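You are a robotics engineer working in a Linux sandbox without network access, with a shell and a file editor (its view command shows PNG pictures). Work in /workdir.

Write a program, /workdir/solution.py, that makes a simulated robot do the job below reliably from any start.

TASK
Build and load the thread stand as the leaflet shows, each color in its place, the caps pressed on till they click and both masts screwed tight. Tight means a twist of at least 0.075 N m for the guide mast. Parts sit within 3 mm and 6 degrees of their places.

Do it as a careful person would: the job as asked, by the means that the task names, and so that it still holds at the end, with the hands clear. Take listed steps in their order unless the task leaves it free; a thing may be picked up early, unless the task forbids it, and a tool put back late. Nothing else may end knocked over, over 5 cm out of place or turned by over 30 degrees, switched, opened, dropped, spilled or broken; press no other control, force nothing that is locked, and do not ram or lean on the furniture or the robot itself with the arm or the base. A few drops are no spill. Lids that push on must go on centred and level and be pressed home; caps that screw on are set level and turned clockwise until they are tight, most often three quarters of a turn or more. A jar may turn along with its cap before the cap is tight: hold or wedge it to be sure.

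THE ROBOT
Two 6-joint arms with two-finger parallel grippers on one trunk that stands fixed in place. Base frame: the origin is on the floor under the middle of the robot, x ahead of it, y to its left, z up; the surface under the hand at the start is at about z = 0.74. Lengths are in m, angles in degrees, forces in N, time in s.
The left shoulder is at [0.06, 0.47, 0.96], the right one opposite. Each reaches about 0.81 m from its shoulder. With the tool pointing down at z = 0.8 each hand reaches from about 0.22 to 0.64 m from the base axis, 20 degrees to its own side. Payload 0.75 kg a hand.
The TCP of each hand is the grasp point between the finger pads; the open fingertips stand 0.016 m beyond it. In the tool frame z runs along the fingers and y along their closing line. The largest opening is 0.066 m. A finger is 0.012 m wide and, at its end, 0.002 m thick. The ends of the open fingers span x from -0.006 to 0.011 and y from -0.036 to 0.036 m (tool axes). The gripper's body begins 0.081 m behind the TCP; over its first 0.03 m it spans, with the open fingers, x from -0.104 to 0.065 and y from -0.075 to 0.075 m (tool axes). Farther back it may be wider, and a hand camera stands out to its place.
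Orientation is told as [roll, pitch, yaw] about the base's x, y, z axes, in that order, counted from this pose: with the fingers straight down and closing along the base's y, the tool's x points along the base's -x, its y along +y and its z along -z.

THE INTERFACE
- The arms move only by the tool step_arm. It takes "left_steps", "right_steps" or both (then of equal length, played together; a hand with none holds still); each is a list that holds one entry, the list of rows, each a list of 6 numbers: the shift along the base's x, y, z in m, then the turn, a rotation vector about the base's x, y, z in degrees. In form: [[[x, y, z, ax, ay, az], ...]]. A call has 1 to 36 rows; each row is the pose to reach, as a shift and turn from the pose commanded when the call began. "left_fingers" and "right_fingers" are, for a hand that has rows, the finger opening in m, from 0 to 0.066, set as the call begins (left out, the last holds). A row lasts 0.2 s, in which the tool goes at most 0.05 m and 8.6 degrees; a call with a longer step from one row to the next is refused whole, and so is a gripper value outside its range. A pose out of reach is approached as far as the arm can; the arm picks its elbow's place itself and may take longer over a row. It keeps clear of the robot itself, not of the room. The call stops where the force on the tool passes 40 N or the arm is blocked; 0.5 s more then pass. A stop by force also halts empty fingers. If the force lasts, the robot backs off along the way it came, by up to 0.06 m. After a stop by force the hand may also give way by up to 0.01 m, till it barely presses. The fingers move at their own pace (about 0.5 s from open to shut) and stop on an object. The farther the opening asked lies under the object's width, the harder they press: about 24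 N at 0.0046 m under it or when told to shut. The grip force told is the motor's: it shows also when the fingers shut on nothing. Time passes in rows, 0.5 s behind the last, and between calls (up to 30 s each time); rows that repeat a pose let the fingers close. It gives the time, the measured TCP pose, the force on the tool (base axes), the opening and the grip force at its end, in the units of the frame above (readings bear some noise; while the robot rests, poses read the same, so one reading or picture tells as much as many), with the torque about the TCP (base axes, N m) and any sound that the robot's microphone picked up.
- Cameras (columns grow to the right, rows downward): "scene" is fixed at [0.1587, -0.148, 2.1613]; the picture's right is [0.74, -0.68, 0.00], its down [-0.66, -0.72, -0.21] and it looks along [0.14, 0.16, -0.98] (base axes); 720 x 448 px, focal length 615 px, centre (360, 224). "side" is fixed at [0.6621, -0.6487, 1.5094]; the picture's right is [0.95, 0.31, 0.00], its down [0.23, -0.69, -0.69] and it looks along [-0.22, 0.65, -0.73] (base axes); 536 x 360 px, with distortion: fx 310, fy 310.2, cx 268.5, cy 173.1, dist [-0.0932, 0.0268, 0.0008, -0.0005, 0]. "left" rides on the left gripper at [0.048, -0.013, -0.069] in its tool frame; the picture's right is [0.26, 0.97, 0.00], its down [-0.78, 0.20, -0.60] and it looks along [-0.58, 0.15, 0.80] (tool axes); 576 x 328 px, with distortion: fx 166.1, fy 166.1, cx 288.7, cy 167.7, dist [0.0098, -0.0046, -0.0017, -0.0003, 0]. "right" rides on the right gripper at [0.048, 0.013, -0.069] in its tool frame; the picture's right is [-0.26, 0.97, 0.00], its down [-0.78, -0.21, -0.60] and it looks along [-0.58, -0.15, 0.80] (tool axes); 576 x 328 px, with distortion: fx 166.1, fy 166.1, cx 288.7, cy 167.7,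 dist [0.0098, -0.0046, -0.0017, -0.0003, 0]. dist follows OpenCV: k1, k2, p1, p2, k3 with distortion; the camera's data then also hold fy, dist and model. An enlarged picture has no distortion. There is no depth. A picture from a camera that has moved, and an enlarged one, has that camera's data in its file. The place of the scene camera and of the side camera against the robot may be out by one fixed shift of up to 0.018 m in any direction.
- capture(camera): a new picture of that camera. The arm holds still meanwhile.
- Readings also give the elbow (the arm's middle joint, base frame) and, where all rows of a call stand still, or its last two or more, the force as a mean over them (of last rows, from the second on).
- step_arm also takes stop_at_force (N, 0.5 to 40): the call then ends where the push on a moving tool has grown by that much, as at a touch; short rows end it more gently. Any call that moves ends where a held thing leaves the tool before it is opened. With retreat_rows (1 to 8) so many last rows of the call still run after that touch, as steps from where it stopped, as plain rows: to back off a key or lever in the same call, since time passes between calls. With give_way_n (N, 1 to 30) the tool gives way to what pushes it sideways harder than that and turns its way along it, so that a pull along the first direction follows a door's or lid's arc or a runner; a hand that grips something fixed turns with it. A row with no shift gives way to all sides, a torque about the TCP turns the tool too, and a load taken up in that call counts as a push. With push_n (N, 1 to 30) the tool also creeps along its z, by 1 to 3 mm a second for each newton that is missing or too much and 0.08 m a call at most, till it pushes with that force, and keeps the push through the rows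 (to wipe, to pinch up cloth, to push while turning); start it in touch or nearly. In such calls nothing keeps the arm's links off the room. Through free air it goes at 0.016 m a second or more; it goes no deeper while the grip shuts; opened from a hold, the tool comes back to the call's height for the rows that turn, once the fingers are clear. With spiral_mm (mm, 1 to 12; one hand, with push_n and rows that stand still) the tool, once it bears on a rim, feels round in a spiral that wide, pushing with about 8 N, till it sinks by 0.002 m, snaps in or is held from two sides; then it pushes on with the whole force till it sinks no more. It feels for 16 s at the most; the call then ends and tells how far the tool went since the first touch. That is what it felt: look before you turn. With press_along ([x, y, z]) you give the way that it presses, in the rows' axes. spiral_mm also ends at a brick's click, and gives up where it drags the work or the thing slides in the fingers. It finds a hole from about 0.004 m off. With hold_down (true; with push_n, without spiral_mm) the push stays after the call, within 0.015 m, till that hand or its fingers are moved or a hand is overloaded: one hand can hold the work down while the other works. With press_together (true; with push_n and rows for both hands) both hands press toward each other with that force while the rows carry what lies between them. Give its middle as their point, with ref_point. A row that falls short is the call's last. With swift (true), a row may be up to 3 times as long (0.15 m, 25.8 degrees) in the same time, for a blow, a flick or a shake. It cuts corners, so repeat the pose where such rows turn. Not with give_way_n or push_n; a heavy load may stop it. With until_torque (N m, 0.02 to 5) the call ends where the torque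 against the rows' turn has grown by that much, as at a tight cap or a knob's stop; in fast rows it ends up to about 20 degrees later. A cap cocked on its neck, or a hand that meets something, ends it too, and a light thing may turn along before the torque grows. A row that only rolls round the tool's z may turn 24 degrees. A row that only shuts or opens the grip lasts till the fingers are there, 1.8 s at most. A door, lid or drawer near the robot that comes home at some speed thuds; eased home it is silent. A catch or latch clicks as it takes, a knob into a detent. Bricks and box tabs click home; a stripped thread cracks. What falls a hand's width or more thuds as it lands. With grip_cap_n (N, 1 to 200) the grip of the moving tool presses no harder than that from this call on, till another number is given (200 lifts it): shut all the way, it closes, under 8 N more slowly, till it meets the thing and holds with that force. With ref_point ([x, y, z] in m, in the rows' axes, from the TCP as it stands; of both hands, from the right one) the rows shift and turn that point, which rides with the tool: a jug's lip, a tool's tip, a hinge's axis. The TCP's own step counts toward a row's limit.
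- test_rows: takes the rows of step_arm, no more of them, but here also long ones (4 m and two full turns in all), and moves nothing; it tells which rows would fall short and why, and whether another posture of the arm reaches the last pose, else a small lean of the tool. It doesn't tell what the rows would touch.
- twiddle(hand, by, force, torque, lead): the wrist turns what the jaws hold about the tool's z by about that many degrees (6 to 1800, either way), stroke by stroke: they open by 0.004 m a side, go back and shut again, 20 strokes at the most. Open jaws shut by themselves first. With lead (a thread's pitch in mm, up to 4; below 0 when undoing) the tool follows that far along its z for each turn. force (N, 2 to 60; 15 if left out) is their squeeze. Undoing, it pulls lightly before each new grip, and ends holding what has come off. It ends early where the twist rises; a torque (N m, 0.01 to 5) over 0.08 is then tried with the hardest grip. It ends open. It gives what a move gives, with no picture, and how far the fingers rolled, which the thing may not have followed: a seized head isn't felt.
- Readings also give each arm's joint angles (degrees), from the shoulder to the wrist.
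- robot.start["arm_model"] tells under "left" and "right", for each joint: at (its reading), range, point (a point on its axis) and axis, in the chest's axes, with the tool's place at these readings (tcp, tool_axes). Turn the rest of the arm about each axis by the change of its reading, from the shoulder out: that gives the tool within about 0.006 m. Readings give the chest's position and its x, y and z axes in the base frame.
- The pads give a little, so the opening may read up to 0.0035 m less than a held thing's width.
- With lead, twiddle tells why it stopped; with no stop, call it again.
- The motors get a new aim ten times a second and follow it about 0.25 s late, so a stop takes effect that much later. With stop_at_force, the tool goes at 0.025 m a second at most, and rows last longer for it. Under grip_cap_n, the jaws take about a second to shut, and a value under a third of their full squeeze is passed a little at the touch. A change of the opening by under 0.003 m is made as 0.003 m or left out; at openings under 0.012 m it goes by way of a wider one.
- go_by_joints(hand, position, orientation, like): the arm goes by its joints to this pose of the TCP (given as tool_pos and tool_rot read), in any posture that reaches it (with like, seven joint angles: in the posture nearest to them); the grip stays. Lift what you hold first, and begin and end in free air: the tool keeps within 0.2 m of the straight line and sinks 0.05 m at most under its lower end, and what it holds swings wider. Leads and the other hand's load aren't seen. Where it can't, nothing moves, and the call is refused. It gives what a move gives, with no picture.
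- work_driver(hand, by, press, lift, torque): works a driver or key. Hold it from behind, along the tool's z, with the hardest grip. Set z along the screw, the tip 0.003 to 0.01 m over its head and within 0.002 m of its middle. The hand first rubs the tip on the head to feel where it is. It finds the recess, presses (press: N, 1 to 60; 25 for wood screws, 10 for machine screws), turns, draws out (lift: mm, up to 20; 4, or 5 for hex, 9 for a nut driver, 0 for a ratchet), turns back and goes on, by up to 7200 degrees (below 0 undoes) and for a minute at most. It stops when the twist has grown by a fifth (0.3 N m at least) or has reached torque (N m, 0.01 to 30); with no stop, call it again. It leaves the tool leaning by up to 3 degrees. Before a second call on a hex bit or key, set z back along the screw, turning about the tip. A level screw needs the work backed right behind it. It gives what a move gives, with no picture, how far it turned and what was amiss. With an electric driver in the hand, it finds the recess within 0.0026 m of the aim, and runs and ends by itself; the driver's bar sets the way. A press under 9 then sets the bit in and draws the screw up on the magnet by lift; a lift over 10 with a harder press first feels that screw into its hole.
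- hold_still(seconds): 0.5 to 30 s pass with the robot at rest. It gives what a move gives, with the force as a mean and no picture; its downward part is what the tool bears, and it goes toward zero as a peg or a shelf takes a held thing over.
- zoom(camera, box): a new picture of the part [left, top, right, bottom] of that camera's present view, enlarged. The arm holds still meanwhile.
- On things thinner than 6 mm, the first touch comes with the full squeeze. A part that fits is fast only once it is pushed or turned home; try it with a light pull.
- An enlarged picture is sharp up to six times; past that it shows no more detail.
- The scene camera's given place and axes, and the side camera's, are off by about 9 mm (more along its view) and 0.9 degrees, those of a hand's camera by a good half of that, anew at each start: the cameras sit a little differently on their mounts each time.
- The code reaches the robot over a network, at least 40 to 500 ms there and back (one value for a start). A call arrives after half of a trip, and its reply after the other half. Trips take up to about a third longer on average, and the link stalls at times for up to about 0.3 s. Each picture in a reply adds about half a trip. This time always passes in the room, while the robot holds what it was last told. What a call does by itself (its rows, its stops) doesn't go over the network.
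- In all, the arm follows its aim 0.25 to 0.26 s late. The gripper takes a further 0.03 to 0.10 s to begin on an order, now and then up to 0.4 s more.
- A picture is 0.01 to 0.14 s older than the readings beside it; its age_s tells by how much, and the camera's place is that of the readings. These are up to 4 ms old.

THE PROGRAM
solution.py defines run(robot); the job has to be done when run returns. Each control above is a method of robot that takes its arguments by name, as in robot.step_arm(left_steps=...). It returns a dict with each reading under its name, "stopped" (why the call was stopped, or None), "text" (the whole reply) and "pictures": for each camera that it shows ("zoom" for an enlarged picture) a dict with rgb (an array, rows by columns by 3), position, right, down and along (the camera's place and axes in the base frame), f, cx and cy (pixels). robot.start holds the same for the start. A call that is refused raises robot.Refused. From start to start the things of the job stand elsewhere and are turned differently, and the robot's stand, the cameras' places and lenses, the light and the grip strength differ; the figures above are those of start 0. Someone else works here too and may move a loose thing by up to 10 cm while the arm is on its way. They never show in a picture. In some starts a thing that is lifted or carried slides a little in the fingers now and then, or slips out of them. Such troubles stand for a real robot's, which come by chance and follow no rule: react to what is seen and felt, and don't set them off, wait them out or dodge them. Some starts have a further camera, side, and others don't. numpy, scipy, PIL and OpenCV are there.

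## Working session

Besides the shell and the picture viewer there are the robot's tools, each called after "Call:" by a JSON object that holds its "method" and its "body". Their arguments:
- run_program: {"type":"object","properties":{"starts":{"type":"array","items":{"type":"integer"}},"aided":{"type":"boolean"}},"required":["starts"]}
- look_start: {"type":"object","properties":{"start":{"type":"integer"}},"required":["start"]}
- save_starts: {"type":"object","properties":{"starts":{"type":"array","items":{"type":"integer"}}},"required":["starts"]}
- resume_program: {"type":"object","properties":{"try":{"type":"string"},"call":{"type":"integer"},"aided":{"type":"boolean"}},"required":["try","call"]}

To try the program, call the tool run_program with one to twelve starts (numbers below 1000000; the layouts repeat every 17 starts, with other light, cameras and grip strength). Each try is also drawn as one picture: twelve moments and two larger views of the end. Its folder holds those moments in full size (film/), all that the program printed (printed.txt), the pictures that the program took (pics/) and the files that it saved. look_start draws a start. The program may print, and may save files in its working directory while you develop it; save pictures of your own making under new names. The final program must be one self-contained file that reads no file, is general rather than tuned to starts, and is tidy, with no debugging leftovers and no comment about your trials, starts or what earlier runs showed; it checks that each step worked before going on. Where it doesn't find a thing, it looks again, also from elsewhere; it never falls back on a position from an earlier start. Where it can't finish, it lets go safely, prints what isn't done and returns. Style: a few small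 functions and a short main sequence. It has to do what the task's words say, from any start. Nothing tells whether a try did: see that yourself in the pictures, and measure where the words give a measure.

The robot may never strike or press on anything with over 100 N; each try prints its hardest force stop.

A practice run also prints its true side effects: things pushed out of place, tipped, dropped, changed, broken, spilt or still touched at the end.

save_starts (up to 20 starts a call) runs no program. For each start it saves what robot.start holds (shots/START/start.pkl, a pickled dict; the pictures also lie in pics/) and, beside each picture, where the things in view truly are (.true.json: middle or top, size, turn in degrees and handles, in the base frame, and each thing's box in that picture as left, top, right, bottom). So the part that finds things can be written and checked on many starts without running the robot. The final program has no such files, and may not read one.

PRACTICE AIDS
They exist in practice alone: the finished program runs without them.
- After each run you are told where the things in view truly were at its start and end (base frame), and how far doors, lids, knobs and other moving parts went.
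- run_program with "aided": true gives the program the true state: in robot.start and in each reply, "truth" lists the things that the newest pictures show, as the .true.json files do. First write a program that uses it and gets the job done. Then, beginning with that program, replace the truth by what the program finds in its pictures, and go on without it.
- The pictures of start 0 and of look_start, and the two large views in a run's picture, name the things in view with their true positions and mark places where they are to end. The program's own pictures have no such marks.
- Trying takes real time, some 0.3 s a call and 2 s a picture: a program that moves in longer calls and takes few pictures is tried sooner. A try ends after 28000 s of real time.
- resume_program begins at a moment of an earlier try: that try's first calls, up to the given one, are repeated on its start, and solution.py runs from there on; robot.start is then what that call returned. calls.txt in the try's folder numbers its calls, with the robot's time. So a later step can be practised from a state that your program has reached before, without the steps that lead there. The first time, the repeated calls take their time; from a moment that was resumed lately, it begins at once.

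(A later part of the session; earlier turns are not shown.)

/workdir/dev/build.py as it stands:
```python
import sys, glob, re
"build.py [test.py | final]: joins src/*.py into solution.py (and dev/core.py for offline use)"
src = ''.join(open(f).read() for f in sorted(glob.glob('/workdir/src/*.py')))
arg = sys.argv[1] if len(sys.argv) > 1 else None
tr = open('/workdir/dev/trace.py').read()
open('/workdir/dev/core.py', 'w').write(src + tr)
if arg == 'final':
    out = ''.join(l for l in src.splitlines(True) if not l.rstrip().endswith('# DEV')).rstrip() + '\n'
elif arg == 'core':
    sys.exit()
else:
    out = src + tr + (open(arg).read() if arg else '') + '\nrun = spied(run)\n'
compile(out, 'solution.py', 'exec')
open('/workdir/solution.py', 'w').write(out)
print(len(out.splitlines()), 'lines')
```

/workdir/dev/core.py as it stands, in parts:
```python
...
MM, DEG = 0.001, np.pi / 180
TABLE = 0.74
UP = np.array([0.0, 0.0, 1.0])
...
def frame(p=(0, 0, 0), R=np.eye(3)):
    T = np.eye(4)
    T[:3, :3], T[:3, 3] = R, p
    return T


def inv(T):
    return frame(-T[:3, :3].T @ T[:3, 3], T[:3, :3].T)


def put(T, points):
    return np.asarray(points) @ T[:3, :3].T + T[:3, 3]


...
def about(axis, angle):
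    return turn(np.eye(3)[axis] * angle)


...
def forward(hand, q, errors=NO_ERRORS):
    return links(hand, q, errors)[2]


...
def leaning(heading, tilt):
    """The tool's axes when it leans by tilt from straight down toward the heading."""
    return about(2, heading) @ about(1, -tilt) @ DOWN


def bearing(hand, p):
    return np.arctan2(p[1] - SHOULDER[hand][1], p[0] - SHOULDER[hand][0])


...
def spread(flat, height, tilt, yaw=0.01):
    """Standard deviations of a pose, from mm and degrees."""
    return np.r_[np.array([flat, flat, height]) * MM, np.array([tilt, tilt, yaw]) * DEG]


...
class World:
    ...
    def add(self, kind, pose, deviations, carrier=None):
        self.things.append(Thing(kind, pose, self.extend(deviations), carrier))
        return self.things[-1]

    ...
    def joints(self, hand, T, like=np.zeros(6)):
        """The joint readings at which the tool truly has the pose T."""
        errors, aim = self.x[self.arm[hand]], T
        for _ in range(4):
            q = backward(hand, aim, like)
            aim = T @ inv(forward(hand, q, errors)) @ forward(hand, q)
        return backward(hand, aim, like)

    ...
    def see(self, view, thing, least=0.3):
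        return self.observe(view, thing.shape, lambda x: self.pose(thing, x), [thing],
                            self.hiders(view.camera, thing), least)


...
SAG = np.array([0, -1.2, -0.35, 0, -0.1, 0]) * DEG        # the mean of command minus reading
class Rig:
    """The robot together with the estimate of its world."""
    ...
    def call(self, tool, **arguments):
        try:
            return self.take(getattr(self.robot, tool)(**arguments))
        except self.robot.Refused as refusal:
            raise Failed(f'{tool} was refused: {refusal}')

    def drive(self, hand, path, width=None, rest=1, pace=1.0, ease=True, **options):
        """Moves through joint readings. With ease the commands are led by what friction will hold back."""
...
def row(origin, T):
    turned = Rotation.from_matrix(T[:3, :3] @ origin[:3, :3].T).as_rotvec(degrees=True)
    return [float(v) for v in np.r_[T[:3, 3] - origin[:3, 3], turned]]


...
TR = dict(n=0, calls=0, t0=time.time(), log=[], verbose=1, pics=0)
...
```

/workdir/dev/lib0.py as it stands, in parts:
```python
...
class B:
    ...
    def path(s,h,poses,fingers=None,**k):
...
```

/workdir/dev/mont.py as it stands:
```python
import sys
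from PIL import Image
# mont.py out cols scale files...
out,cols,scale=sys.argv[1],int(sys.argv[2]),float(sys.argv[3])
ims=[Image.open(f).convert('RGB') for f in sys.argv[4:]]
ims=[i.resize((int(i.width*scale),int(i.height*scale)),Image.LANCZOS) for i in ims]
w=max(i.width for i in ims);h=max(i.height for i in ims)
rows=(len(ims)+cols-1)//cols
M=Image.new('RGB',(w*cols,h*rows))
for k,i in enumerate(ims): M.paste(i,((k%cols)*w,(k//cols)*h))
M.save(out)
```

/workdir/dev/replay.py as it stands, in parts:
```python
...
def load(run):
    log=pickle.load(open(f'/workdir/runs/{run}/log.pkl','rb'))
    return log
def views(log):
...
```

Call:
{"method": "run_program", "body": {"starts": [28], "aided": true}}

```text
start 28: the program ran to its end; ended at 464 s after 194 calls; force stops 0; side effects: none; picture: runs/013_start28/film.png
truly, at the start (base frame, m): thread stand base middle [0.478, -0.012, 0.759], turned -89.0 degrees; cone pin middle [0.434, -0.219, 0.791], turned -100.0 degrees; cone seat middle [0.313, 0.318, 0.756], turned -86.0 degrees; thread cone middle [0.409, 0.382, 0.775], turned -174.0 degrees; cone pin middle [0.425, -0.268, 0.791], turned -100.0 degrees; cone seat middle [0.356, 0.081, 0.756], turned -49.0 degrees; thread cone middle [0.437, 0.205, 0.775], turned -92.0 degrees; cone pin middle [0.416, -0.317, 0.791], turned -100.0 degrees; cone seat middle [0.356, 0.205, 0.756], turned 122.0 degrees; thread cone middle [0.501, 0.315, 0.775], turned 166.0 degrees; spool pin middle [0.38, -0.234, 0.784], turned -100.0 degrees; thread reel middle [0.626, 0.375, 0.765], turned -17.0 degrees; spool pin middle [0.371, -0.284, 0.784], turned -100.0 degrees; thread reel middle [0.588, 0.483, 0.765], turned 153.0 degrees; wound bobbin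 middle [0.3, -0.203, 0.746], turned -169.0 degrees; thread guide middle [0.614, 0.035, 0.756], turned -94.0 degrees
truly, at the end (base frame, m): thread stand base middle [0.468, -0.021, 0.759], turned -86.0 degrees; cone pin middle [0.434, -0.219, 0.791], turned -100.0 degrees; cone seat middle [0.313, 0.318, 0.756], turned -86.0 degrees; thread cone middle [0.409, 0.382, 0.775], turned -174.0 degrees; cone pin middle [0.425, -0.268, 0.791], turned -100.0 degrees; cone seat middle [0.356, 0.081, 0.756], turned -49.0 degrees; thread cone middle [0.436, 0.204, 0.775], turned -94.0 degrees; cone pin middle [0.416, -0.317, 0.791], turned -100.0 degrees; cone seat middle [0.356, 0.205, 0.756], turned 122.0 degrees; thread cone middle [0.501, 0.315, 0.775], turned 166.0 degrees; spool pin middle [0.38, -0.234, 0.784], turned -100.0 degrees; thread reel middle [0.626, 0.375, 0.765], turned -17.0 degrees; spool pin middle [0.371, -0.284, 0.784], turned -100.0 degrees; thread reel middle [0.588, 0.483, 0.765], turned 153.0 degrees; wound bobbin middle [0.3, -0.203, 0.746], turned -169.0 degrees; thread guide middle [0.614, 0.035, 0.756], turned -94.0 degrees
sur 1.8 d[0.2 -0.4 -0.0] r[-0.0 0.0 0.0]
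   see 80 right spool_pin f291 n72 share 0.68 sur 0.9 d[0.3 -0.0 -0.1] r[-0.1 0.0 -0.0]
   see 81 right block f286 n169 share 0.66 sur 3.7 d[-1.1 -1.2 -2.8] r[-0.3 0.6 -0.3]
   see 82 right cone_pin f286 n42 share 0.80 sur 2.7 d[-0.7 0.3 0.2] r[-0.1 -0.1 0.1]
   see 83 right cone_pin f286 n31 share 0.60 sur 1.1 d[-0.2 0.1 0.1] r[0.0 -0.0 0.0]
   see 84 right cone_pin f286 n48 share 0.82 sur 1.7 d[-0.4 -0.3 0.3] r[0.0 -0.1 0.0]
   see 85 right spool_pin f286 n49 share 0.72 sur 3.4 d[-0.8 0.0 0.2] r[-0.1 -0.1 0.0]
   see 86 right spool_pin f286 n65 share 0.81 sur 2.5 d[-0.3 0.3 0.2] r[-0.1 -0.0 -0.0]
no view guide 0 0
no view guide -60 5
   see 87 right guide f479 n210 share 0.95 sur 1.4 d[1.3 -1.3 -1.2] r[-0.1 0.2 0.6]
   see 88 right guide f385 n180 share 0.89 sur 1.5 d[0.7 0.7 -0.6] r[-0.2 -0.2 -0.1]
   see 89 right guide f289 n244 share 0.89 sur 2.3 d[1.2 0.3 -0.2] r[-0.0 0.3 -0.0]
   see 90 right guide f244 n207 share 0.86 sur 2.4 d[-0.5 -0.6 -2.4] r[-0.3 0.3 0.2]
   see 91 right mast f989 n193 share 0.41 sur 3.7 d[0.1 -1.1 1.7] r[0.0 -0.1 -0.1]
   see 92 right mast f855 n151 share 0.49 sur 1.9 d[0.3 -0.9 1.3] r[0.0 -0.1 -0.1]
   see 93 right mast f997 n241 share 0.47 sur 2.5 d[0.4 -0.3 1.3] r[0.0 -0.0 -0.0]
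   see 94 right mast f988 n149 share 0.80 sur 3.4 d[-1.5 0.7 0.8] r[0.1 -0.3 0.1]
   see 95 right mast f837 n218 share 0.86 sur 2.9 d[-0.7 -0.8 1.4] r[-0.3 -0.1 -0.2]
   see 96 right mast f997 n173 share 0.84 sur 1.9 d[-0.4 0.6 1.3] r[0.2 -0.2 0.1]
   see 97 right spool_pin f539 n123 share 0.92 sur 1.7 d[-0.9 -0.5 -1.0] r[-0.2 0.1 0.0]
   see 98 right spool_pin f505 n103 share 0.84 sur 1.4 d[-0.2 -0.1 -0.8] r[0.0 0.1 -0.0]
   see 99 right cone_pin f605 n112 share 0.87 sur 2.5 d[-1.7 0.0 -1.4] r[-0.0 0.3 -0.0]
   see 100 right cone_pin f487 n89 share 0.92 sur 1.9 d[-0.4 0.0 -1.2] r[0.1 0.1 -0.0]
   see 101 right base f989 n151 share 0.51 sur 2.4 d[-0.0 1.3 -1.1] r[-0.1 0.2 -0.0]
   see 102 right base f992 n139 share 0.41 sur 1.7 d[1.0 0.2 0.3] r[0.1 -0.0 -0.3]
   see 103 right base f989 n59 share 0.39 sur 3.4 d[0.8 2.1 2.6] r[0.4 -0.2 -0.0]
   see 104 right base f997 n188 share 0.63 sur 3.1 d[-0.6 1.3 0.5] r[-0.4 -0.2 0.5]
   see 105 right base f997 n106 share 0.73 sur 1.1 d[-0.1 0.1 -0.1] r[-0.1 -0.1 0.2]
   see 106 right base f988 n132 share 0.68 sur 1.6 d[0.1 -0.8 -0.1] r[-0.2 -0.2 0.0]
   see 107 right guide f989 n179 share 0.63 sur 5.6 d[1.1 1.2 -3.4] r[-0.0 -0.2 0.1]
real time 311 s, cpu 34 s, calls 194
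```

```bash
cd /workdir; head -75 runs/013_start28/printed.txt | cut -c1-170; python3 - <<'E'
import sys; sys.path.insert(0,'/workdir/dev')
from replay import *
log=load('013_start28'); last={}
for i,(n,a,r) in enumerate(log):
    for t in r.get('truth',[]):
        if 'base' in t['name'] or (t['name']=='thread cone' and abs(t['centre'][1]-.205)<.01):
            k=(t['centre'],t['yaw'])
            if last.get(t['name'])!=k: print(i,n,t['name'],k)
            last[t['name']]=k
E
```

```text
   see 1 left base f306 n218 share 0.47 sur 6.2 d[4.8 10.0 1.8] r[0.4 -6.5 5.7]
   see 2 left base f203 n173 share 0.18 sur 4.2 d[-13.8 12.0 -9.8] r[2.6 3.2 -0.0]
   see 3 left base f282 n197 share 0.27 sur 3.4 d[11.4 -3.9 0.7] r[-0.6 -1.2 1.0]
   see 4 left base f293 n246 share 0.32 sur 6.5 d[12.1 19.1 3.2] r[2.0 -1.2 3.0]
   see 5 left seat f554 n321 share 0.24 sur 2.3 d[1.6 1.5 3.5] r[0.3 0.1 0.0]
   see 6 left seat f627 n304 share 0.23 sur 2.1 d[-3.4 -6.1 0.8] r[-0.0 -0.6 0.3]
   see 7 left seat f511 n109 share 0.06 sur 4.3 d[12.4 -20.6 1.6] r[-0.3 -0.2 -0.2]
   see 8 left seat f508 n303 share 0.04 sur 3.1 d[-5.5 13.9 -2.2] r[-0.3 0.4 -0.1]
   see 9 left seat f704 n291 share 0.10 sur 1.7 d[-7.5 -6.3 1.7] r[-0.3 0.4 -0.0]
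   see 10 left seat f682 n303 share 0.14 sur 1.4 d[3.0 6.5 -0.6] r[-0.0 -0.0 -0.0]
   drive #23 l t57 slack [ 0.02  0.26  0.99 -0.33 -0.17  0.41] err [-0.15 -0.84  0.59 -0.53  0.08  0.61] F [2.5 -2.8 4.1] w 66.1 
   settle l [ 3.37  0.78 -3.9 ] [-0.44  0.14 -0.46]
   drive #24 l t58 slack [ 0.01 -1.96  0.55 -0.65  0.01  0.66] err [ 0.18 -0.86  0.15 -0.45 -0.24  0.46] F [9.8 -7.5 -4.7] w 66.1 
   settle l [-1.5   0.95 -5.98] [-0.4   0.93 -0.02]
   drive #25 l t60 slack [ 0.07 -1.26  0.31  0.19 -0.36 -0.38] err [-0.1  -0.16 -0.09  0.39 -0.11 -0.58] F [6.1 -5.0 -4.6] w 66.1 
   settle l [-1.29  0.49 -1.62] [0.32 0.37 0.27]
   drive #26 l t61 slack [-0.12 -0.93 -0.47  0.21  0.05 -0.26] err [ 0.05  0.17 -0.07  0.01  0.3  -0.06] F [4.2 -2.4 -4.6] w 66.1 
   settle l [ 0.53 -0.91  1.  ] [ 0.03 -0.4   0.1 ]
   drive #27 l t62 slack [ 0.15  1.25 -0.38  0.18  0.35  0.08] err [-0.02  0.15  0.02 -0.02  0.1   0.28] F [-4.3 2.5 2.6] w 66.1 
   settle l [ 0.8  -0.34  1.25] [ 0.   -0.28 -0.29]
   drive #28 l t63 slack [-0.12  1.11  0.32  0.16  0.05 -0.12] err [ 0.05  0.01 -0.08  0.36 -0.2  -0.32] F [-0.5 0.5 3.2] w 66.1 
   settle l [-1.84 -0.43 -0.33] [0.3  0.29 0.18]
   drive #29 l t64 slack [ 0.07  1.03 -0.43  0.54 -0.54 -0.26] err [-0.1  -0.07 -0.03  0.34 -0.29 -0.06] F [-9.3 6.1 1.7] w 66.1 
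   see 11 left cone f544 n353 share 0.14 sur 2.2 d[7.3 -5.7 -0.4] r[-0.2 0.5 -0.3]
   drive #31 l t69 slack [-0.04  1.04  0.52 -0.13 -0.13  0.2 ] err [-0.21 -0.06  0.12  0.07  0.12  0.  ] F [2.2 -1.7 4.3] w 66.1 
   settle l [1.72 0.48 0.14] [-0.15 -0.15 -0.24]
   drive #32 l t70 slack [-0.34 -1.13  0.27  0.32  0.45 -0.3 ] err [-0.17 -0.03 -0.13  0.12  0.2  -0.5 ] F [8.7 -5.5 -4.8] w 66.1 
   settle l [ 0.46  0.85 -0.76] [-0.02 -0.11  0.25]
   drive #33 l t71 slack [-0.23 -1.05 -0.6   0.31  0.22 -0.6 ] err [-0.06  0.05 -0.2   0.11 -0.03 -0.4 ] F [-0.7 0.0 -6.6] w 66.1 
   settle l [-0.98  0.78 -0.48] [ 0.19 -0.01  0.27]
   drive #34 l t72 slack [-0.17  0.98 -0.42  0.32  0.08 -0.42] err [ 0.   -0.12 -0.02  0.12  0.33 -0.22] F [-8.3 6.0 0.8] w 66.1 
   settle l [ 0.46 -0.68 -0.99] [-0.13 -0.17  0.14]
   drive #35 l t74 slack [-0.11 -1.13 -0.32  0.2   0.11 -0.29] err [ 0.06 -0.03  0.08 -0.   -0.14 -0.09] F [-1.8 1.4 -7.6] w 66.1 
   settle l [-0.32 -0.43  0.13] [0.08 0.03 0.17]
   drive #36 l t75 slack [ 0.13 -1.08  0.61  0.35 -0.38 -0.29] err [-0.04  0.02  0.21  0.15 -0.13 -0.09] F [10.4 -6.6 -4.2] w 66.1 
   settle l [ 0.73 -0.7   1.12] [-0.03 -0.17 -0.02]
   drive #37 l t76 slack [-0.07  0.94  0.25 -0.09  0.01  0.33] err [ 0.1  -0.16 -0.15 -0.29  0.26  0.53] F [-2.7 2.6 2.4] w 66.1 
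   see 12 left cone f499 n326 share 0.11 sur 2.6 d[-6.7 -8.4 -1.3] r[-0.1 0.5 -0.1]
   drive #39 l t81 slack [-0.17  1.12  0.78  0.19 -0.8  -0.01] err [-0.    0.02  0.38 -0.01 -0.55  0.19] F [1.9 0.7 3.2] w 66.1 
   settle l [-13.06 -17.82   3.41] [6.81 0.16 0.78]
   drive #40 l t82 slack [-0.1   1.    0.48 -1.65 -0.02  1.75] err [ 0.07 -0.1   0.08 -1.45  0.23  1.55] F [3.9 -0.2 4.4] w 66.1 
   settle l [-12.28 -16.23   1.73] [ 6.19 -0.05  0.79]
   drive #41 l t83 slack [-0.01 -0.79  0.29  1.23  0.45 -1.31] err [-0.18  0.31 -0.11  1.43  0.2  -1.51] F [7.2 -4.5 -5.7] w 66.1 
   settle l [-12.72 -17.31   4.44] [ 6.94 -0.52  0.89]
   drive #42 l t84 slack [-0.15  0.97 -0.45 -0.46  0.43  0.88] err [ 0.02 -0.13 -0.05 -0.66  0.18  1.08] F [-4.7 3.2 3.0] w 66.1 
   settle l [-13.34 -16.05   0.97] [6.41 0.11 0.46]
   drive #43 l t86 slack [ 0.21 -0.86 -0.39 -2.24  0.22  2.23] err [ 0.04  0.24  0.01 -2.04 -0.03  2.03] F [-0.6 -1.0 -7.6] w 66.1 
   settle l [-12.44 -15.34   3.4 ] [ 6.07 -0.03  0.87]
   drive #44 l t87 slack [ 0.07  1.01 -0.38  1.93 -0.1  -2.02] err [-0.1  -0.09  0.01  2.13  0.15 -2.22] F [-4.4 3.3 4.3] w 66.1 
   settle l [-13.55 -18.38   2.22] [ 7.19 -0.26  0.99]
   drive #45 l t88 slack [-0.26 -0.95  0.4   0.81 -0.09 -0.89] err [-0.09  0.15  0.    0.61 -0.34 -0.69] F [6.6 -4.4 -6.8] w 66.1 
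   see 13 left cone f442 n244 share 0.20 sur 1.2 d[-1.8 1.1 -0.5] r[-0.2 0.3 0.0]
   drive #47 l t94 slack [-0.    0.72  0.72  0.01 -0.32  0.21] err [-0.17 -0.38  0.32 -0.19 -0.07  0.41] F [2.4 -2.5 4.4] w 66.1 
   settle l [ 1.45  0.12 -1.21] [-0.19  0.08 -0.34]
   drive #48 l t95 slack [-0.18 -1.33  0.23 -0.59  0.19  0.84] err [-0.01 -0.23 -0.17 -0.39  0.44  0.64] F [6.9 -7.8 -4.7] w 66.1 
   settle l [-1.1  -0.22 -2.36] [ 0.2  0.3 -0.1]
   drive #49 l t96 slack [-0.18 -0.89 -0.66 -0.26  0.77 -0.02] err [-0.01  0.21 -0.26 -0.06  0.52 -0.22] F [0.3 -0.8 -6.9] w 66.1 
   settle l [-1.47 -0.63 -0.01] [0.46 0.31 0.32]
   drive #50 l t97 slack [-0.15  0.98 -0.51 -0.12  0.25 -0.29] err [ 0.02 -0.12 -0.11  0.08  0.   -0.09] F [-4.6 7.7 4.7] w 66.1 
   settle l [-1.35  0.75 -1.52] [-0.16  0.33  0.18]
   drive #51 l t98 slack [ 0.13 -1.04 -0.3   0.38 -0.11 -0.28] err [-0.04  0.06  0.1   0.18 -0.36 -0.08] F [-1.4 1.0 -7.4] w 66.1 
   settle l [0.14 0.89 0.8 ] [-0.29  0.07 -0.16]
   drive #52 l t100 slack [-0.14  0.91  0.42 -0.16 -0.53  0.16] err [ 0.03 -0.19  0.02 -0.36 -0.28  0.36] F [0.8 -0.8 2.9] w 66.1 
   settle l [-0.11  0.89 -0.83] [-0.31 -0.02  0.08]
   drive #53 l t101 slack [ 0.1  -1.05  0.39 -0.84 -0.15  0.8 ] err [-0.07  0.05 -0.01 -0.64  0.1   0.6 ] F [5.3 -7.6 -4.3] w 66.1 
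   see 14 left cone f401 n234 share 0.14 sur 4.1 d[16.7 -4.8 3.8] r[0.4 -0.3 -0.1]
   drive #55 l t109 slack [ 0.19  1.12  0.58 -0.32  0.34  0.06] err [ 0.02  0.02  0.18 -0.12  0.59 -0.14] F [2.7 0.3 4.4] w 66.1 
   settle l [ 2.23  1.01 -0.41] [-0.52  0.34  0.38]
   drive #56 l t110 slack [ 0.24  1.11  0.42 -0.33  0.73  0.31] err [ 0.07  0.01  0.02 -0.13  0.48  0.51] F [0.3 -1.7 2.6] w 66.1 
   settle l [ 0.79  0.63 -0.91] [-0.3   0.33 -0.35]
   drive #57 l t111 slack [ 0.09  1.03  0.41 -0.32  0.06  0.47] err [-0.08 -0.07  0.01 -0.12 -0.19  0.27] F [-0.4 -2.4 3.2] w 66.1 
   settle l [-0.13 -0.12 -0.14] [ 0.1  -0.1  -0.27]
   drive #58 l t112 slack [-0.28 -0.73  0.14  1.02 -0.27 -1.34] err [-0.11  0.37 -0.26  1.22 -0.02 -1.54] F [10.4 -0.2 -5.1] w 66.1 
   settle l [1.85 0.06 2.77] [-0.8  -0.69  0.65]
   drive #59 l t114 slack [-0.09  1.02 -0.49 -0.29 -0.16  0.43] err [ 0.08 -0.08 -0.09 -0.49  0.09  0.63] F [-8.4 0.7 2.2] w 66.1 
0 start thread stand base ([0.478, -0.012, 0.759], -89.0)
0 start thread cone ([0.437, 0.205, 0.775], -92.0)
126 step_arm thread stand base ([0.468, -0.021, 0.759], -86.0)
126 step_arm thread cone ([0.436, 0.204, 0.775], -94.0)
```

View /workdir/runs/013_start28/film.png

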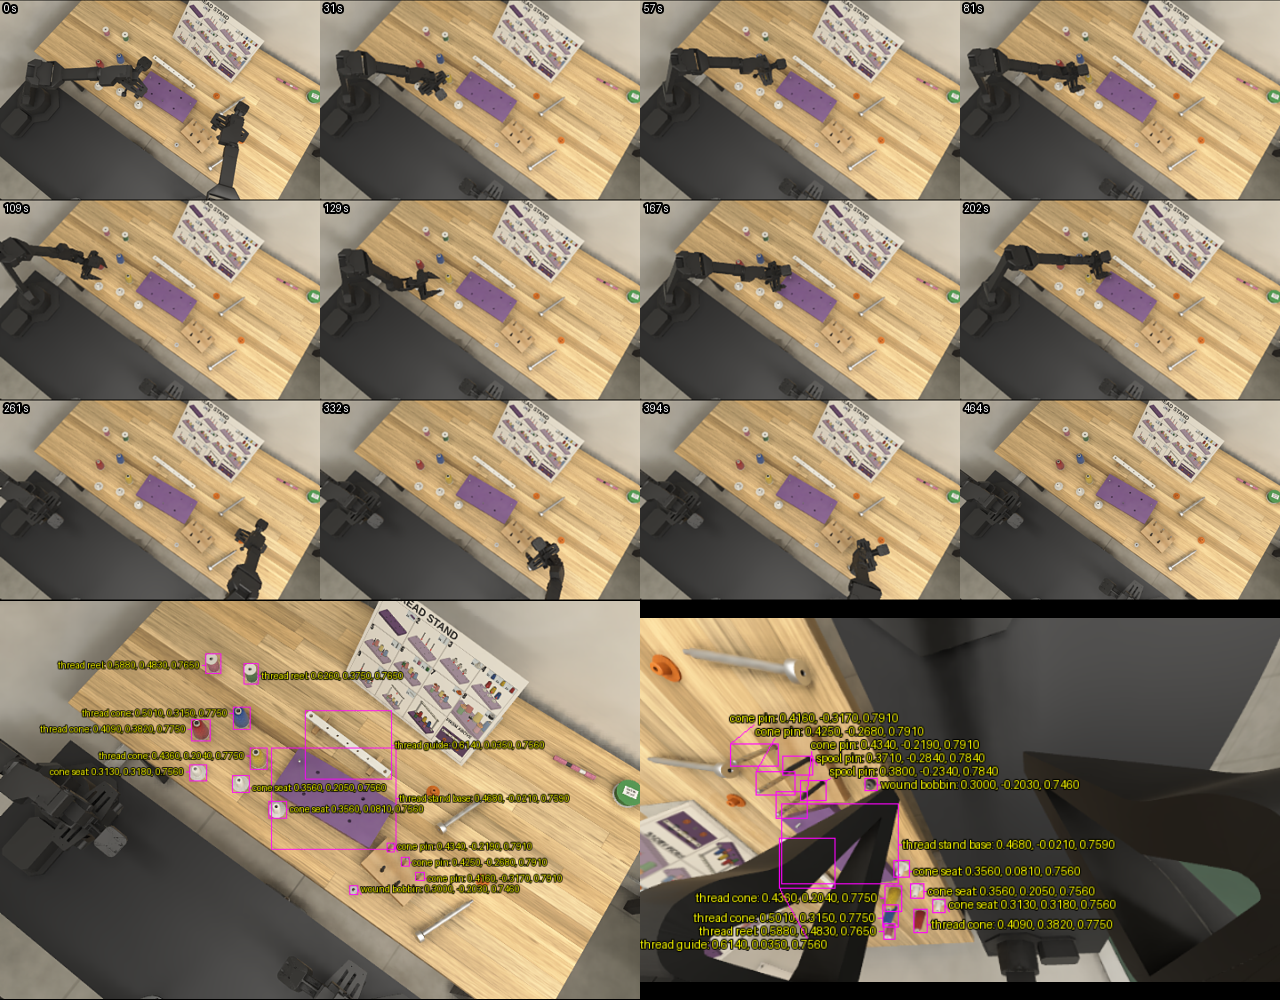

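```bash
cd /workdir; cat > dev/t_jit.py <<'E'
def run(robot):
    TR['verbose']=0
    rig=Rig(robot); w=rig.world; h='left'
    p=np.array([.5,.08,.90]); T=frame(p,leaning(bearing(h,p),25*DEG))
    rig.drive(h,[w.joints(h,T)]); print(w.q[h]/DEG)
    def seq(name,rows,n):
        out=[]
        for i in range(n):
            q0=w.q[h].copy(); T0=forward(h,q0)
            rig.call('step_arm',left_steps=[rows(i)])
            T1=forward(h,w.q[h]); out.append(np.r_[(w.q[h]-q0)/DEG,np.array(row(T0,T1))*[1e3,1e3,1e3,1,1,1]])
        out=np.array(out); print(name); print(out if name.endswith('!') else ''); print(' mean',out[n//3:].mean(0),'\n sd',out[n//3:].std(0),'\n sd of running sum',(np.cumsum(out[n//3:]-out[n//3:].mean(0),0)).std(0))
    Z=[0.]*6
    def jr(dq):
        return row(forward(h,w.q[h]),forward(h,w.q[h]+np.array(dq)*DEG))
    seq('zero 1 row!',lambda i:[Z],8)
    seq('zero 4 rows',lambda i:[Z]*4,8)
    seq('all joints .2 deg, 1 row!',lambda i:[jr([.2,.2,-.2,.2,.2,.2])],24)
    seq('all joints .2 deg, 4 rows',lambda i:[jr([.2,.2,-.2,.2,.2,.2])]*4,15)
    seq('all joints .03 deg, 1 row!',lambda i:[jr([.03,.03,-.03,.03,.03,.03])],15)
    seq('zero 1 row',lambda i:[Z],8)
    seq('waist back .1 deg, 1 row!',lambda i:[jr([-.1,0,0,0,0,0])],15)
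E
python3 dev/build.py dev/t_jit.py; cat > /tmp/t5.py <<'E'
import sys; sys.path.insert(0,'/workdir/dev')
from replay import *
TR['dir']='/workdir/pics/a/'
log=load('013_start28')
for i,rig,v in views(log):
    w=rig.world
    if v is None:
        base=w.add('base',frame([.478,-.012,TABLE],about(2,1*DEG)),spread(4,.3,.1,1)); continue
    w.see(v,base,.99)
    if TR['n']==4: break
E
rm pics/a/*; python3 /tmp/t5.py;  python3 dev/mont.py pics/m.png 2 1 pics/a/see_000*.jpg
```

```text
852 lines
   see 1 left base f306 n219 share 0.47 sur 6.2 d[4.8 9.9 1.7] r[0.4 -6.5 5.7]
   see 2 left base f203 n192 share 0.26 sur 1.7 d[5.1 -2.3 1.9] r[-0.0 -3.1 -0.6]
   see 3 left base f282 n165 share 0.43 sur 3.1 d[10.2 2.6 11.6] r[-5.1 -0.1 3.8]
   see 4 left base f293 n282 share 0.37 sur 2.6 d[24.7 24.8 8.9] r[-1.3 -0.0 7.2]
```

Call:
{"method": "run_program", "body": {"starts": [28], "aided": true}}

```text
start 28: the program ran to its end; ended at 92 s after 94 calls; force stops 0; side effects: none; picture: runs/014_start28/film.png
truly, at the start (base frame, m): thread stand base middle [0.478, -0.012, 0.759], turned -89.0 degrees; cone pin middle [0.434, -0.219, 0.791], turned -100.0 degrees; cone seat middle [0.313, 0.318, 0.756], turned -86.0 degrees; thread cone middle [0.409, 0.382, 0.775], turned -174.0 degrees; cone pin middle [0.425, -0.268, 0.791], turned -100.0 degrees; cone seat middle [0.356, 0.081, 0.756], turned -49.0 degrees; thread cone middle [0.437, 0.205, 0.775], turned -92.0 degrees; cone pin middle [0.416, -0.317, 0.791], turned -100.0 degrees; cone seat middle [0.356, 0.205, 0.756], turned 122.0 degrees; thread cone middle [0.501, 0.315, 0.775], turned 166.0 degrees; spool pin middle [0.38, -0.234, 0.784], turned -100.0 degrees; thread reel middle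 [0.626, 0.375, 0.765], turned -17.0 degrees; spool pin middle [0.371, -0.284, 0.784], turned -100.0 degrees; thread reel middle [0.588, 0.483, 0.765], turned 153.0 degrees; wound bobbin middle [0.3, -0.203, 0.746], turned -169.0 degrees; thread guide middle [0.614, 0.035, 0.756], turned -94.0 degrees
truly, at the end (base frame, m): thread stand base middle [0.478, -0.012, 0.759], turned -89.0 degrees; cone pin middle [0.434, -0.219, 0.791], turned -100.0 degrees; cone seat middle [0.313, 0.318, 0.756], turned -86.0 degrees; thread cone middle [0.409, 0.382, 0.775], turned -174.0 degrees; cone pin middle [0.425, -0.268, 0.791], turned -100.0 degrees; cone seat middle [0.356, 0.081, 0.756], turned -49.0 degrees; thread cone middle [0.437, 0.205, 0.775], turned -92.0 degrees; cone pin middle [0.416, -0.317, 0.791], turned -100.0 degrees; cone seat middle [0.356, 0.205, 0.756], turned 122.0 degrees; thread cone middle [0.501, 0.315, 0.775], turned 166.0 degrees; spool pin middle [0.38, -0.234, 0.784], turned -100.0 degrees; thread reel middle [0.626, 0.375, 0.765], turned -17.0 degrees; spool pin middle [0.371, -0.284, 0.784], turned -100.0 degrees; thread reel middle [0.588, 0.483, 0.765], turned 153.0 degrees; wound bobbin middle [0.3, -0.203, 0.746], turned -169.0 degrees; thread guide middle [0.614, 0.035, 0.756], turned -94.0 degrees
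 -0.    0.  ]
 [ 0.03  0.1  -0.19 -0.    0.18  0.05  0.3   0.2  -0.1   0.07  0.07 -0.  ]
 [ 0.06  0.01 -0.    0.33  0.06  0.37  0.7   1.4   0.    0.41 -0.14 -0.4 ]
 [ 0.02  0.02 -0.04  0.03  0.03 -0.09  0.2   0.2  -0.   -0.    0.    0.1 ]
 [ 0.01  0.03 -0.03 -0.    0.    0.01  0.1  -0.   -0.1   0.    0.   -0.  ]
 [ 0.03  0.    0.01  0.11 -0.03 -0.03  0.4   0.5   0.    0.07 -0.07  0.03]
 [ 0.01  0.03 -0.03 -0.    0.    0.01  0.1  -0.   -0.1   0.   -0.    0.  ]
 [ 0.13 -0.01  0.02 -0.04 -0.03  0.14  0.6   1.    0.    0.   -0.    0.  ]
 [ 0.    0.   -0.   -0.    0.    0.    0.    0.    0.   -0.    0.   -0.  ]]
 mean [ 0.03  0.02 -0.02  0.04  0.01  0.05  0.29  0.35 -0.03  0.05 -0.02 -0.03] 
 sd [0.03 0.04 0.08 0.11 0.08 0.12 0.22 0.46 0.05 0.13 0.06 0.13] 
 sd of running sum [0.02 0.04 0.08 0.11 0.09 0.1  0.17 0.34 0.04 0.13 0.03 0.11]
zero 1 row

 mean [ 0.01  0.01 -0.01 -0.   -0.01  0.01  0.07  0.03 -0.08  0.   -0.    0.  ] 
 sd [0.01 0.02 0.03 0.   0.01 0.01 0.07 0.05 0.04 0.   0.   0.  ] 
 sd of running sum [0.   0.01 0.02 0.   0.01 0.   0.04 0.03 0.03 0.   0.   0.  ]
waist back .1 deg, 1 row!
[[ 0.01  0.03 -0.03 -0.    0.    0.01  0.1  -0.   -0.1   0.   -0.    0.  ]
 [-0.03 -0.    0.03  0.01 -0.02 -0.04 -0.2  -0.2  -0.1  -0.    0.   -0.  ]
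 [-0.03  0.02 -0.03  0.01  0.02 -0.04 -0.1  -0.3  -0.   -0.   -0.   -0.  ]
 [-0.13  0.02  0.02 -0.02 -0.05  0.08 -0.7  -1.2  -0.3   0.   -0.   -0.2 ]
 [-0.13  0.06 -0.1   0.02  0.13 -0.02 -0.7  -1.   -0.2   0.07  0.07 -0.1 ]
 [-0.12 -0.01  0.03  0.01 -0.02 -0.03 -0.7  -1.   -0.1   0.    0.   -0.1 ]
 [-0.04 -0.01  0.03 -0.02 -0.03  0.06 -0.3  -0.4  -0.1   0.    0.   -0.1 ]
 [-0.1   0.03 -0.07  0.03  0.06 -0.11 -0.4  -0.9   0.1  -0.   -0.   -0.  ]
 [-0.04 -0.01  0.02 -0.05 -0.03  0.18 -0.3  -0.5   0.    0.    0.   -0.2 ]
 [-0.15  0.03 -0.04  0.02  0.01 -0.05 -0.7  -1.3  -0.1  -0.   -0.   -0.1 ]
 [-0.16 -0.    0.02 -0.01 -0.03  0.04 -0.9  -1.4  -0.1   0.    0.   -0.2 ]
 [-0.01  0.01 -0.02  0.    0.01 -0.01 -0.   -0.1  -0.   -0.   -0.   -0.  ]
 [-0.14 -0.05  0.09  0.03 -0.12 -0.18 -0.7  -1.2   0.1  -0.07 -0.07  0.  ]
 [ 0.    0.01 -0.01 -0.07 -0.02  0.23 -0.   -0.2  -0.    0.   -0.   -0.2 ]
 [-0.16  0.01 -0.05  0.02  0.05 -0.06 -0.8  -1.4   0.2  -0.   -0.   -0.1 ]]
 mean [-0.09  0.   -0.   -0.   -0.01  0.01 -0.48 -0.84  0.   -0.01 -0.01 -0.1 ] 
 sd [0.06 0.02 0.05 0.03 0.05 0.12 0.31 0.48 0.1  0.02 0.02 0.08] 
 sd of running sum [0.04 0.02 0.03 0.02 0.04 0.07 0.2  0.3  0.09 0.02 0.02 0.05]
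real time 51 s, cpu 1 s, calls 94
```

View /workdir/pics/m.png

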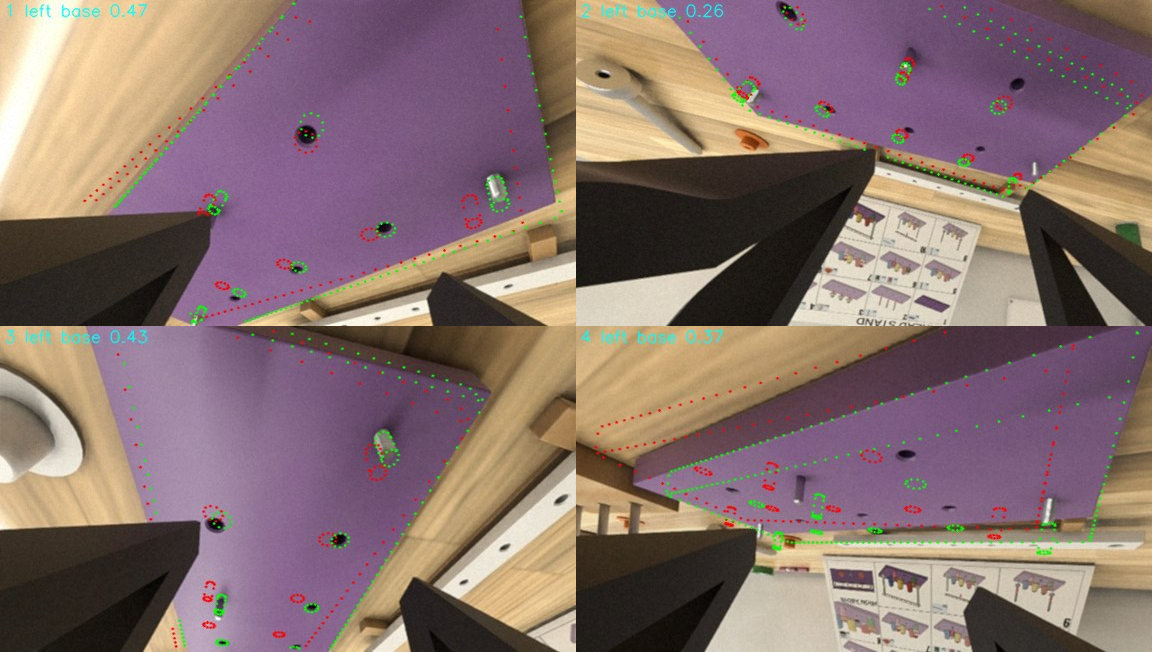

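```bash
cd /workdir; cat runs/014_start28/printed.txt | head -75
```

```text
[-41.64  34.47  73.96   0.14  46.96  -0.32]
zero 1 row!
[[ 0.02  0.    0.08 -0.01 -0.08  0.02  0.    0.2  -0.4  -0.    0.   -0.  ]
 [ 0.03  0.04 -0.02 -0.02  0.08  0.03 -0.    0.3  -0.4   0.07  0.08  0.  ]
 [ 0.01  0.01  0.05 -0.   -0.06  0.01  0.    0.1  -0.3   0.    0.   -0.  ]
 [-0.01 -0.04  0.16  0.   -0.11 -0.01 -0.3   0.2  -0.4   0.    0.   -0.  ]
 [ 0.01  0.06 -0.08 -0.01  0.12  0.01 -0.    0.1  -0.3   0.07  0.08  0.  ]
 [-0.01 -0.04  0.08  0.   -0.05 -0.01 -0.2   0.1  -0.1   0.    0.   -0.  ]
 [ 0.01  0.01  0.05 -0.   -0.06  0.01 -0.    0.1  -0.3  -0.   -0.   -0.  ]
 [ 0.01  0.05 -0.08 -0.01  0.13  0.01 -0.    0.1  -0.2   0.07  0.08  0.  ]]
 mean [ 0.    0.01  0.03 -0.   -0.    0.   -0.08  0.12 -0.27  0.02  0.03  0.  ] 
 sd [0.01 0.04 0.09 0.   0.09 0.01 0.12 0.04 0.09 0.03 0.04 0.  ] 
 sd of running sum [0.   0.02 0.05 0.   0.06 0.01 0.08 0.03 0.07 0.02 0.02 0.  ]
zero 4 rows

 mean [ 0.    0.04 -0.01 -0.    0.01  0.    0.    0.03 -0.32  0.02  0.03 -0.  ] 
 sd [0.01 0.03 0.07 0.01 0.09 0.02 0.12 0.07 0.07 0.03 0.04 0.  ] 
 sd of running sum [0.01 0.02 0.04 0.01 0.05 0.01 0.09 0.07 0.04 0.02 0.02 0.  ]
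all joints .2 deg, 1 row!
[[ 0.15 -0.01  0.01  0.08 -0.01  0.26  1.1   1.3   0.    0.14 -0.12 -0.12]
 [ 0.13  0.11 -0.06  0.15  0.35  0.11  0.4   1.9  -1.2   0.4   0.18 -0.02]
 [ 0.31  0.17 -0.    0.05 -0.07  0.35  2.2   2.5  -1.6   0.2  -0.05 -0.02]
 [ 0.03  0.17 -0.1   0.67  0.02  0.03  1.5   1.4  -1.1   0.54 -0.36 -0.22]
 [ 0.26  0.38 -0.42  0.14  0.53  0.16  1.9   2.4  -2.    0.47  0.25  0.08]
 [ 0.25  0.06 -0.12 -0.05  0.06  0.35  1.8   1.6   0.1   0.07 -0.06 -0.06]
 [ 0.26  0.16 -0.01  0.01 -0.06  0.23  1.7   2.   -1.5   0.14  0.01  0.04]
 [ 0.05  0.22 -0.36  0.66  0.41  0.07  1.6   1.6  -0.5   0.68 -0.22 -0.23]
 [ 0.23  0.17 -0.14  0.12  0.07 -0.05  1.9   1.9  -0.9   0.14  0.01  0.24]
 [ 0.23  0.35 -0.44 -0.05  0.58  0.18  1.3   1.9  -1.6   0.34  0.37  0.1 ]
 [ 0.19  0.07  0.04  0.23 -0.06  0.67  1.5   2.   -0.9   0.41 -0.24 -0.51]
 [ 0.26  0.45 -0.7   0.07  0.74  0.14  2.2   2.   -1.2   0.41  0.3   0.14]
 [ 0.05  0.08 -0.07  0.57 -0.05  0.04  1.6   1.3  -0.2   0.41 -0.38 -0.18]
 [ 0.31  0.37 -0.39  0.14  0.39  0.22  2.3   2.7  -1.9   0.41  0.16  0.07]
 [ 0.26  0.04 -0.04  0.01 -0.01  0.24  1.8   2.   -0.1   0.07 -0.06  0.04]
 [ 0.15  0.31 -0.21  0.61  0.24  0.05  1.8   2.6  -2.1   0.68 -0.1  -0.09]
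 [ 0.23  0.01 -0.06  0.02  0.03  0.2   1.6   1.8   0.2   0.07 -0.06  0.04]
 [ 0.16  0.33 -0.25  0.01  0.32  0.08  0.8   1.5  -2.2   0.28  0.29  0.1 ]
 [ 0.19  0.09 -0.22 -0.    0.21  0.29  1.4   1.4   0.2   0.14  0.01 -0.07]
 [ 0.14  0.21  0.03  0.44 -0.03  0.52  1.3   2.3  -2.2   0.61 -0.18 -0.5 ]
 [ 0.31  0.09 -0.1  -0.04  0.07  0.42  1.9   2.4  -0.4   0.14  0.   -0.07]
 [ 0.17  0.41 -0.42  0.01  0.4   0.1   1.2   1.4  -2.1   0.28  0.28  0.1 ]
 [ 0.06  0.33 -0.45  0.73  0.43  0.02  1.9   1.9  -1.    0.75 -0.18 -0.17]
 [ 0.35  0.03 -0.   -0.1  -0.05  0.3   2.    2.6  -0.3   0.    0.    0.1 ]]
 mean [ 0.21  0.21 -0.21  0.17  0.21  0.21  1.66  1.98 -1.04  0.32  0.01 -0.04] 
 sd [0.08 0.15 0.21 0.26 0.24 0.19 0.38 0.43 0.85 0.22 0.21 0.21] 
 sd of running sum [0.06 0.1  0.18 0.19 0.19 0.17 0.53 0.35 0.49 0.15 0.14 0.18]
all joints .2 deg, 4 rows

 mean [ 0.2   0.21 -0.22  0.19  0.21  0.17  1.51  2.21 -1.04  0.32  0.04  0.01] 
 sd [0.08 0.15 0.27 0.27 0.26 0.12 0.51 0.46 0.87 0.21 0.2  0.12] 
 sd of running sum [0.06 0.11 0.22 0.18 0.2  0.12 0.34 0.31 0.53 0.13 0.13 0.08]
all joints .03 deg, 1 row!
[[ 0.01  0.02 -0.03 -0.    0.01  0.01  0.1  -0.    0.    0.    0.   -0.  ]
 [ 0.01  0.02 -0.03 -0.    0.01  0.01  0.1   0.   -0.   -0.   -0.    0.  ]
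 [ 0.01  0.02 -0.03 -0.    0.01  0.01  0.1   0.   -0.   -0.   -0.    0.  ]
 [ 0.02  0.05  0.11  0.07  0.24  0.03 -0.9   1.2  -1.3   0.29  0.28 -0.  ]
 [ 0.02  0.07 -0.09 -0.01  0.02  0.02  0.3   0.   -0.2   0.   -0.    0.  ]
 [ 0.02 -0.06  0.12 -0.02 -0.17  0.01  0.1   0.1   0.   -0.07 -0.07  0.  ]
 [ 0.03  0.06 -0.11 -0.02  0.05  0.05  0.4   0.1  -0.    0.   -0.    0.  ]
 [ 0.03  0.1  -0.19 -0.    0.18  0.05  0.3   0.2  -0.1   0.07  0.07 -0.  ]
 [ 0.06  0.01 -0.    0.33  0.06  0.37  0.7   1.4   0.    0.41 -0.14 -0.4 ]
 [ 0.02  0.02 -0.04  0.03  0.03 -0.09  0.2   0.2  -0.   -0.    0.    0.1 ]
 [ 0.01  0.03 -0.03 -0.    0.    0.01  0.1  -0.   -0.1   0.    0.   -0.  ]
 [ 0.03  0.    0.01  0.11 -0.03 -0.03  0.4   0.5   0.    0.07 -0.07  0.03]
 [ 0.01  0.03 -0.03 -0.    0.    0.01  0.1  -0.   -0.1   0.   -0.    0.  ]
 [ 0.13 -0.01  0.02 -0.04 -0.03  0.14  0.6   1.    0.    0.   -0.    0.  ]
 [ 0.    0.   -0.   -0.    0.    0.    0.    0.    0.   -0.    0.   -0.  ]]
 mean [ 0.03  0.02 -0.02  0.04  0.01  0.05  0.29  0.35 -0.03  0.05 -0.02 -0.03] 
 sd [0.03 0.04 0.08 0.11 0.08 0.12 0.22 0.46 0.05 0.13 0.06 0.13] 
 sd of running sum [0.02 0.04 0.08 0.11 0.09 0.1  0.17 0.34 0.04 0.13 0.03 0.11]
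zero 1 row

 mean [ 0.01  0.01 -0.01 -0.   -0.01  0.01  0.07  0.03 -0.08  0.   -0.    0.  ] 
 sd [0.01 0.02 0.03 0.   0.01 0.01 0.07 0.05 0.04 0.   0.   0.  ] 
 sd of running sum [0.   0.01 0.02 0.   0.01 0.   0.04 0.03 0.03 0.   0.   0.  ]
```

```bash
cd /workdir; cat > dev/t_jit.py <<'E'
def run(robot):
    TR['verbose']=0
    rig=Rig(robot); w=rig.world; h='left'; rng=np.random.default_rng(0)
    p=np.array([.5,.08,.86]); T=frame(p,leaning(bearing(h,p),30*DEG))
    rig.drive(h,[w.joints(h,T)]); print(w.q[h]/DEG)
    tip=put(inv(T),p-.05*UP); B=about(2,bearing(h,p))
    def seq(name,amp,prof,n=9):
        out=[]; amp=np.array(amp)*DEG
        for i in range(n):
            q0=w.q[h].copy(); dq=rng.normal(size=6)*.1*DEG*(amp!=0); c0=q0+SAG
            rig.call('step_arm',left_steps=[[row(forward(h,c0),forward(h,c0+dq-k*amp)) for k in prof]])
            e=w.q[h]-q0-dq; out.append(np.r_[e/DEG,(put(forward(h,w.q[h]),tip)-put(forward(h,q0+dq),tip))@B/MM])
        out=np.array(out); print(name,'first',out[0],'\n   mean',out[1:].mean(0),'\n   sd  ',out[1:].std(0))
    seq('small',[.7,3,-1.5,1.3,1.3,1.3],[1,1,0])
    seq('small, rest',[.7,3,-1.5,1.3,1.3,1.3],[1,1,0,0,0])
    seq('large',[1.2,4,-2.5,2.5,2.5,2.5],[1,1,0,0])
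    seq('large slow',[1.2,4,-2.5,2.5,2.5,2.5],[1,1,.7,.4,.2,0,0])
    seq('waist only',[.7,0,0,0,0,0],[1,1,0,0])
    seq('waist+elbow',[.7,0,1.5,0,0,0],[1,1,0,0])
    seq('waist+q5',[.7,0,0,0,1.3,0],[1,1,0,0])
    print('shoulder only')
    for d in (-2,-1,1,1,.5,.5,.3,.3,.3,-2,-1,3):
        q0=w.q[h].copy(); c0=q0+SAG
        rig.call('step_arm',left_steps=[[row(forward(h,c0),forward(h,c0+k*d*np.eye(6)[1]*DEG)) for k in (.5,1,1)]])
        print(d,(w.q[h]-q0)/DEG,(put(forward(h,w.q[h]),tip)-put(forward(h,q0),tip))@B/MM)
E
python3 dev/build.py dev/t_jit.py
```

```text
855 lines
```

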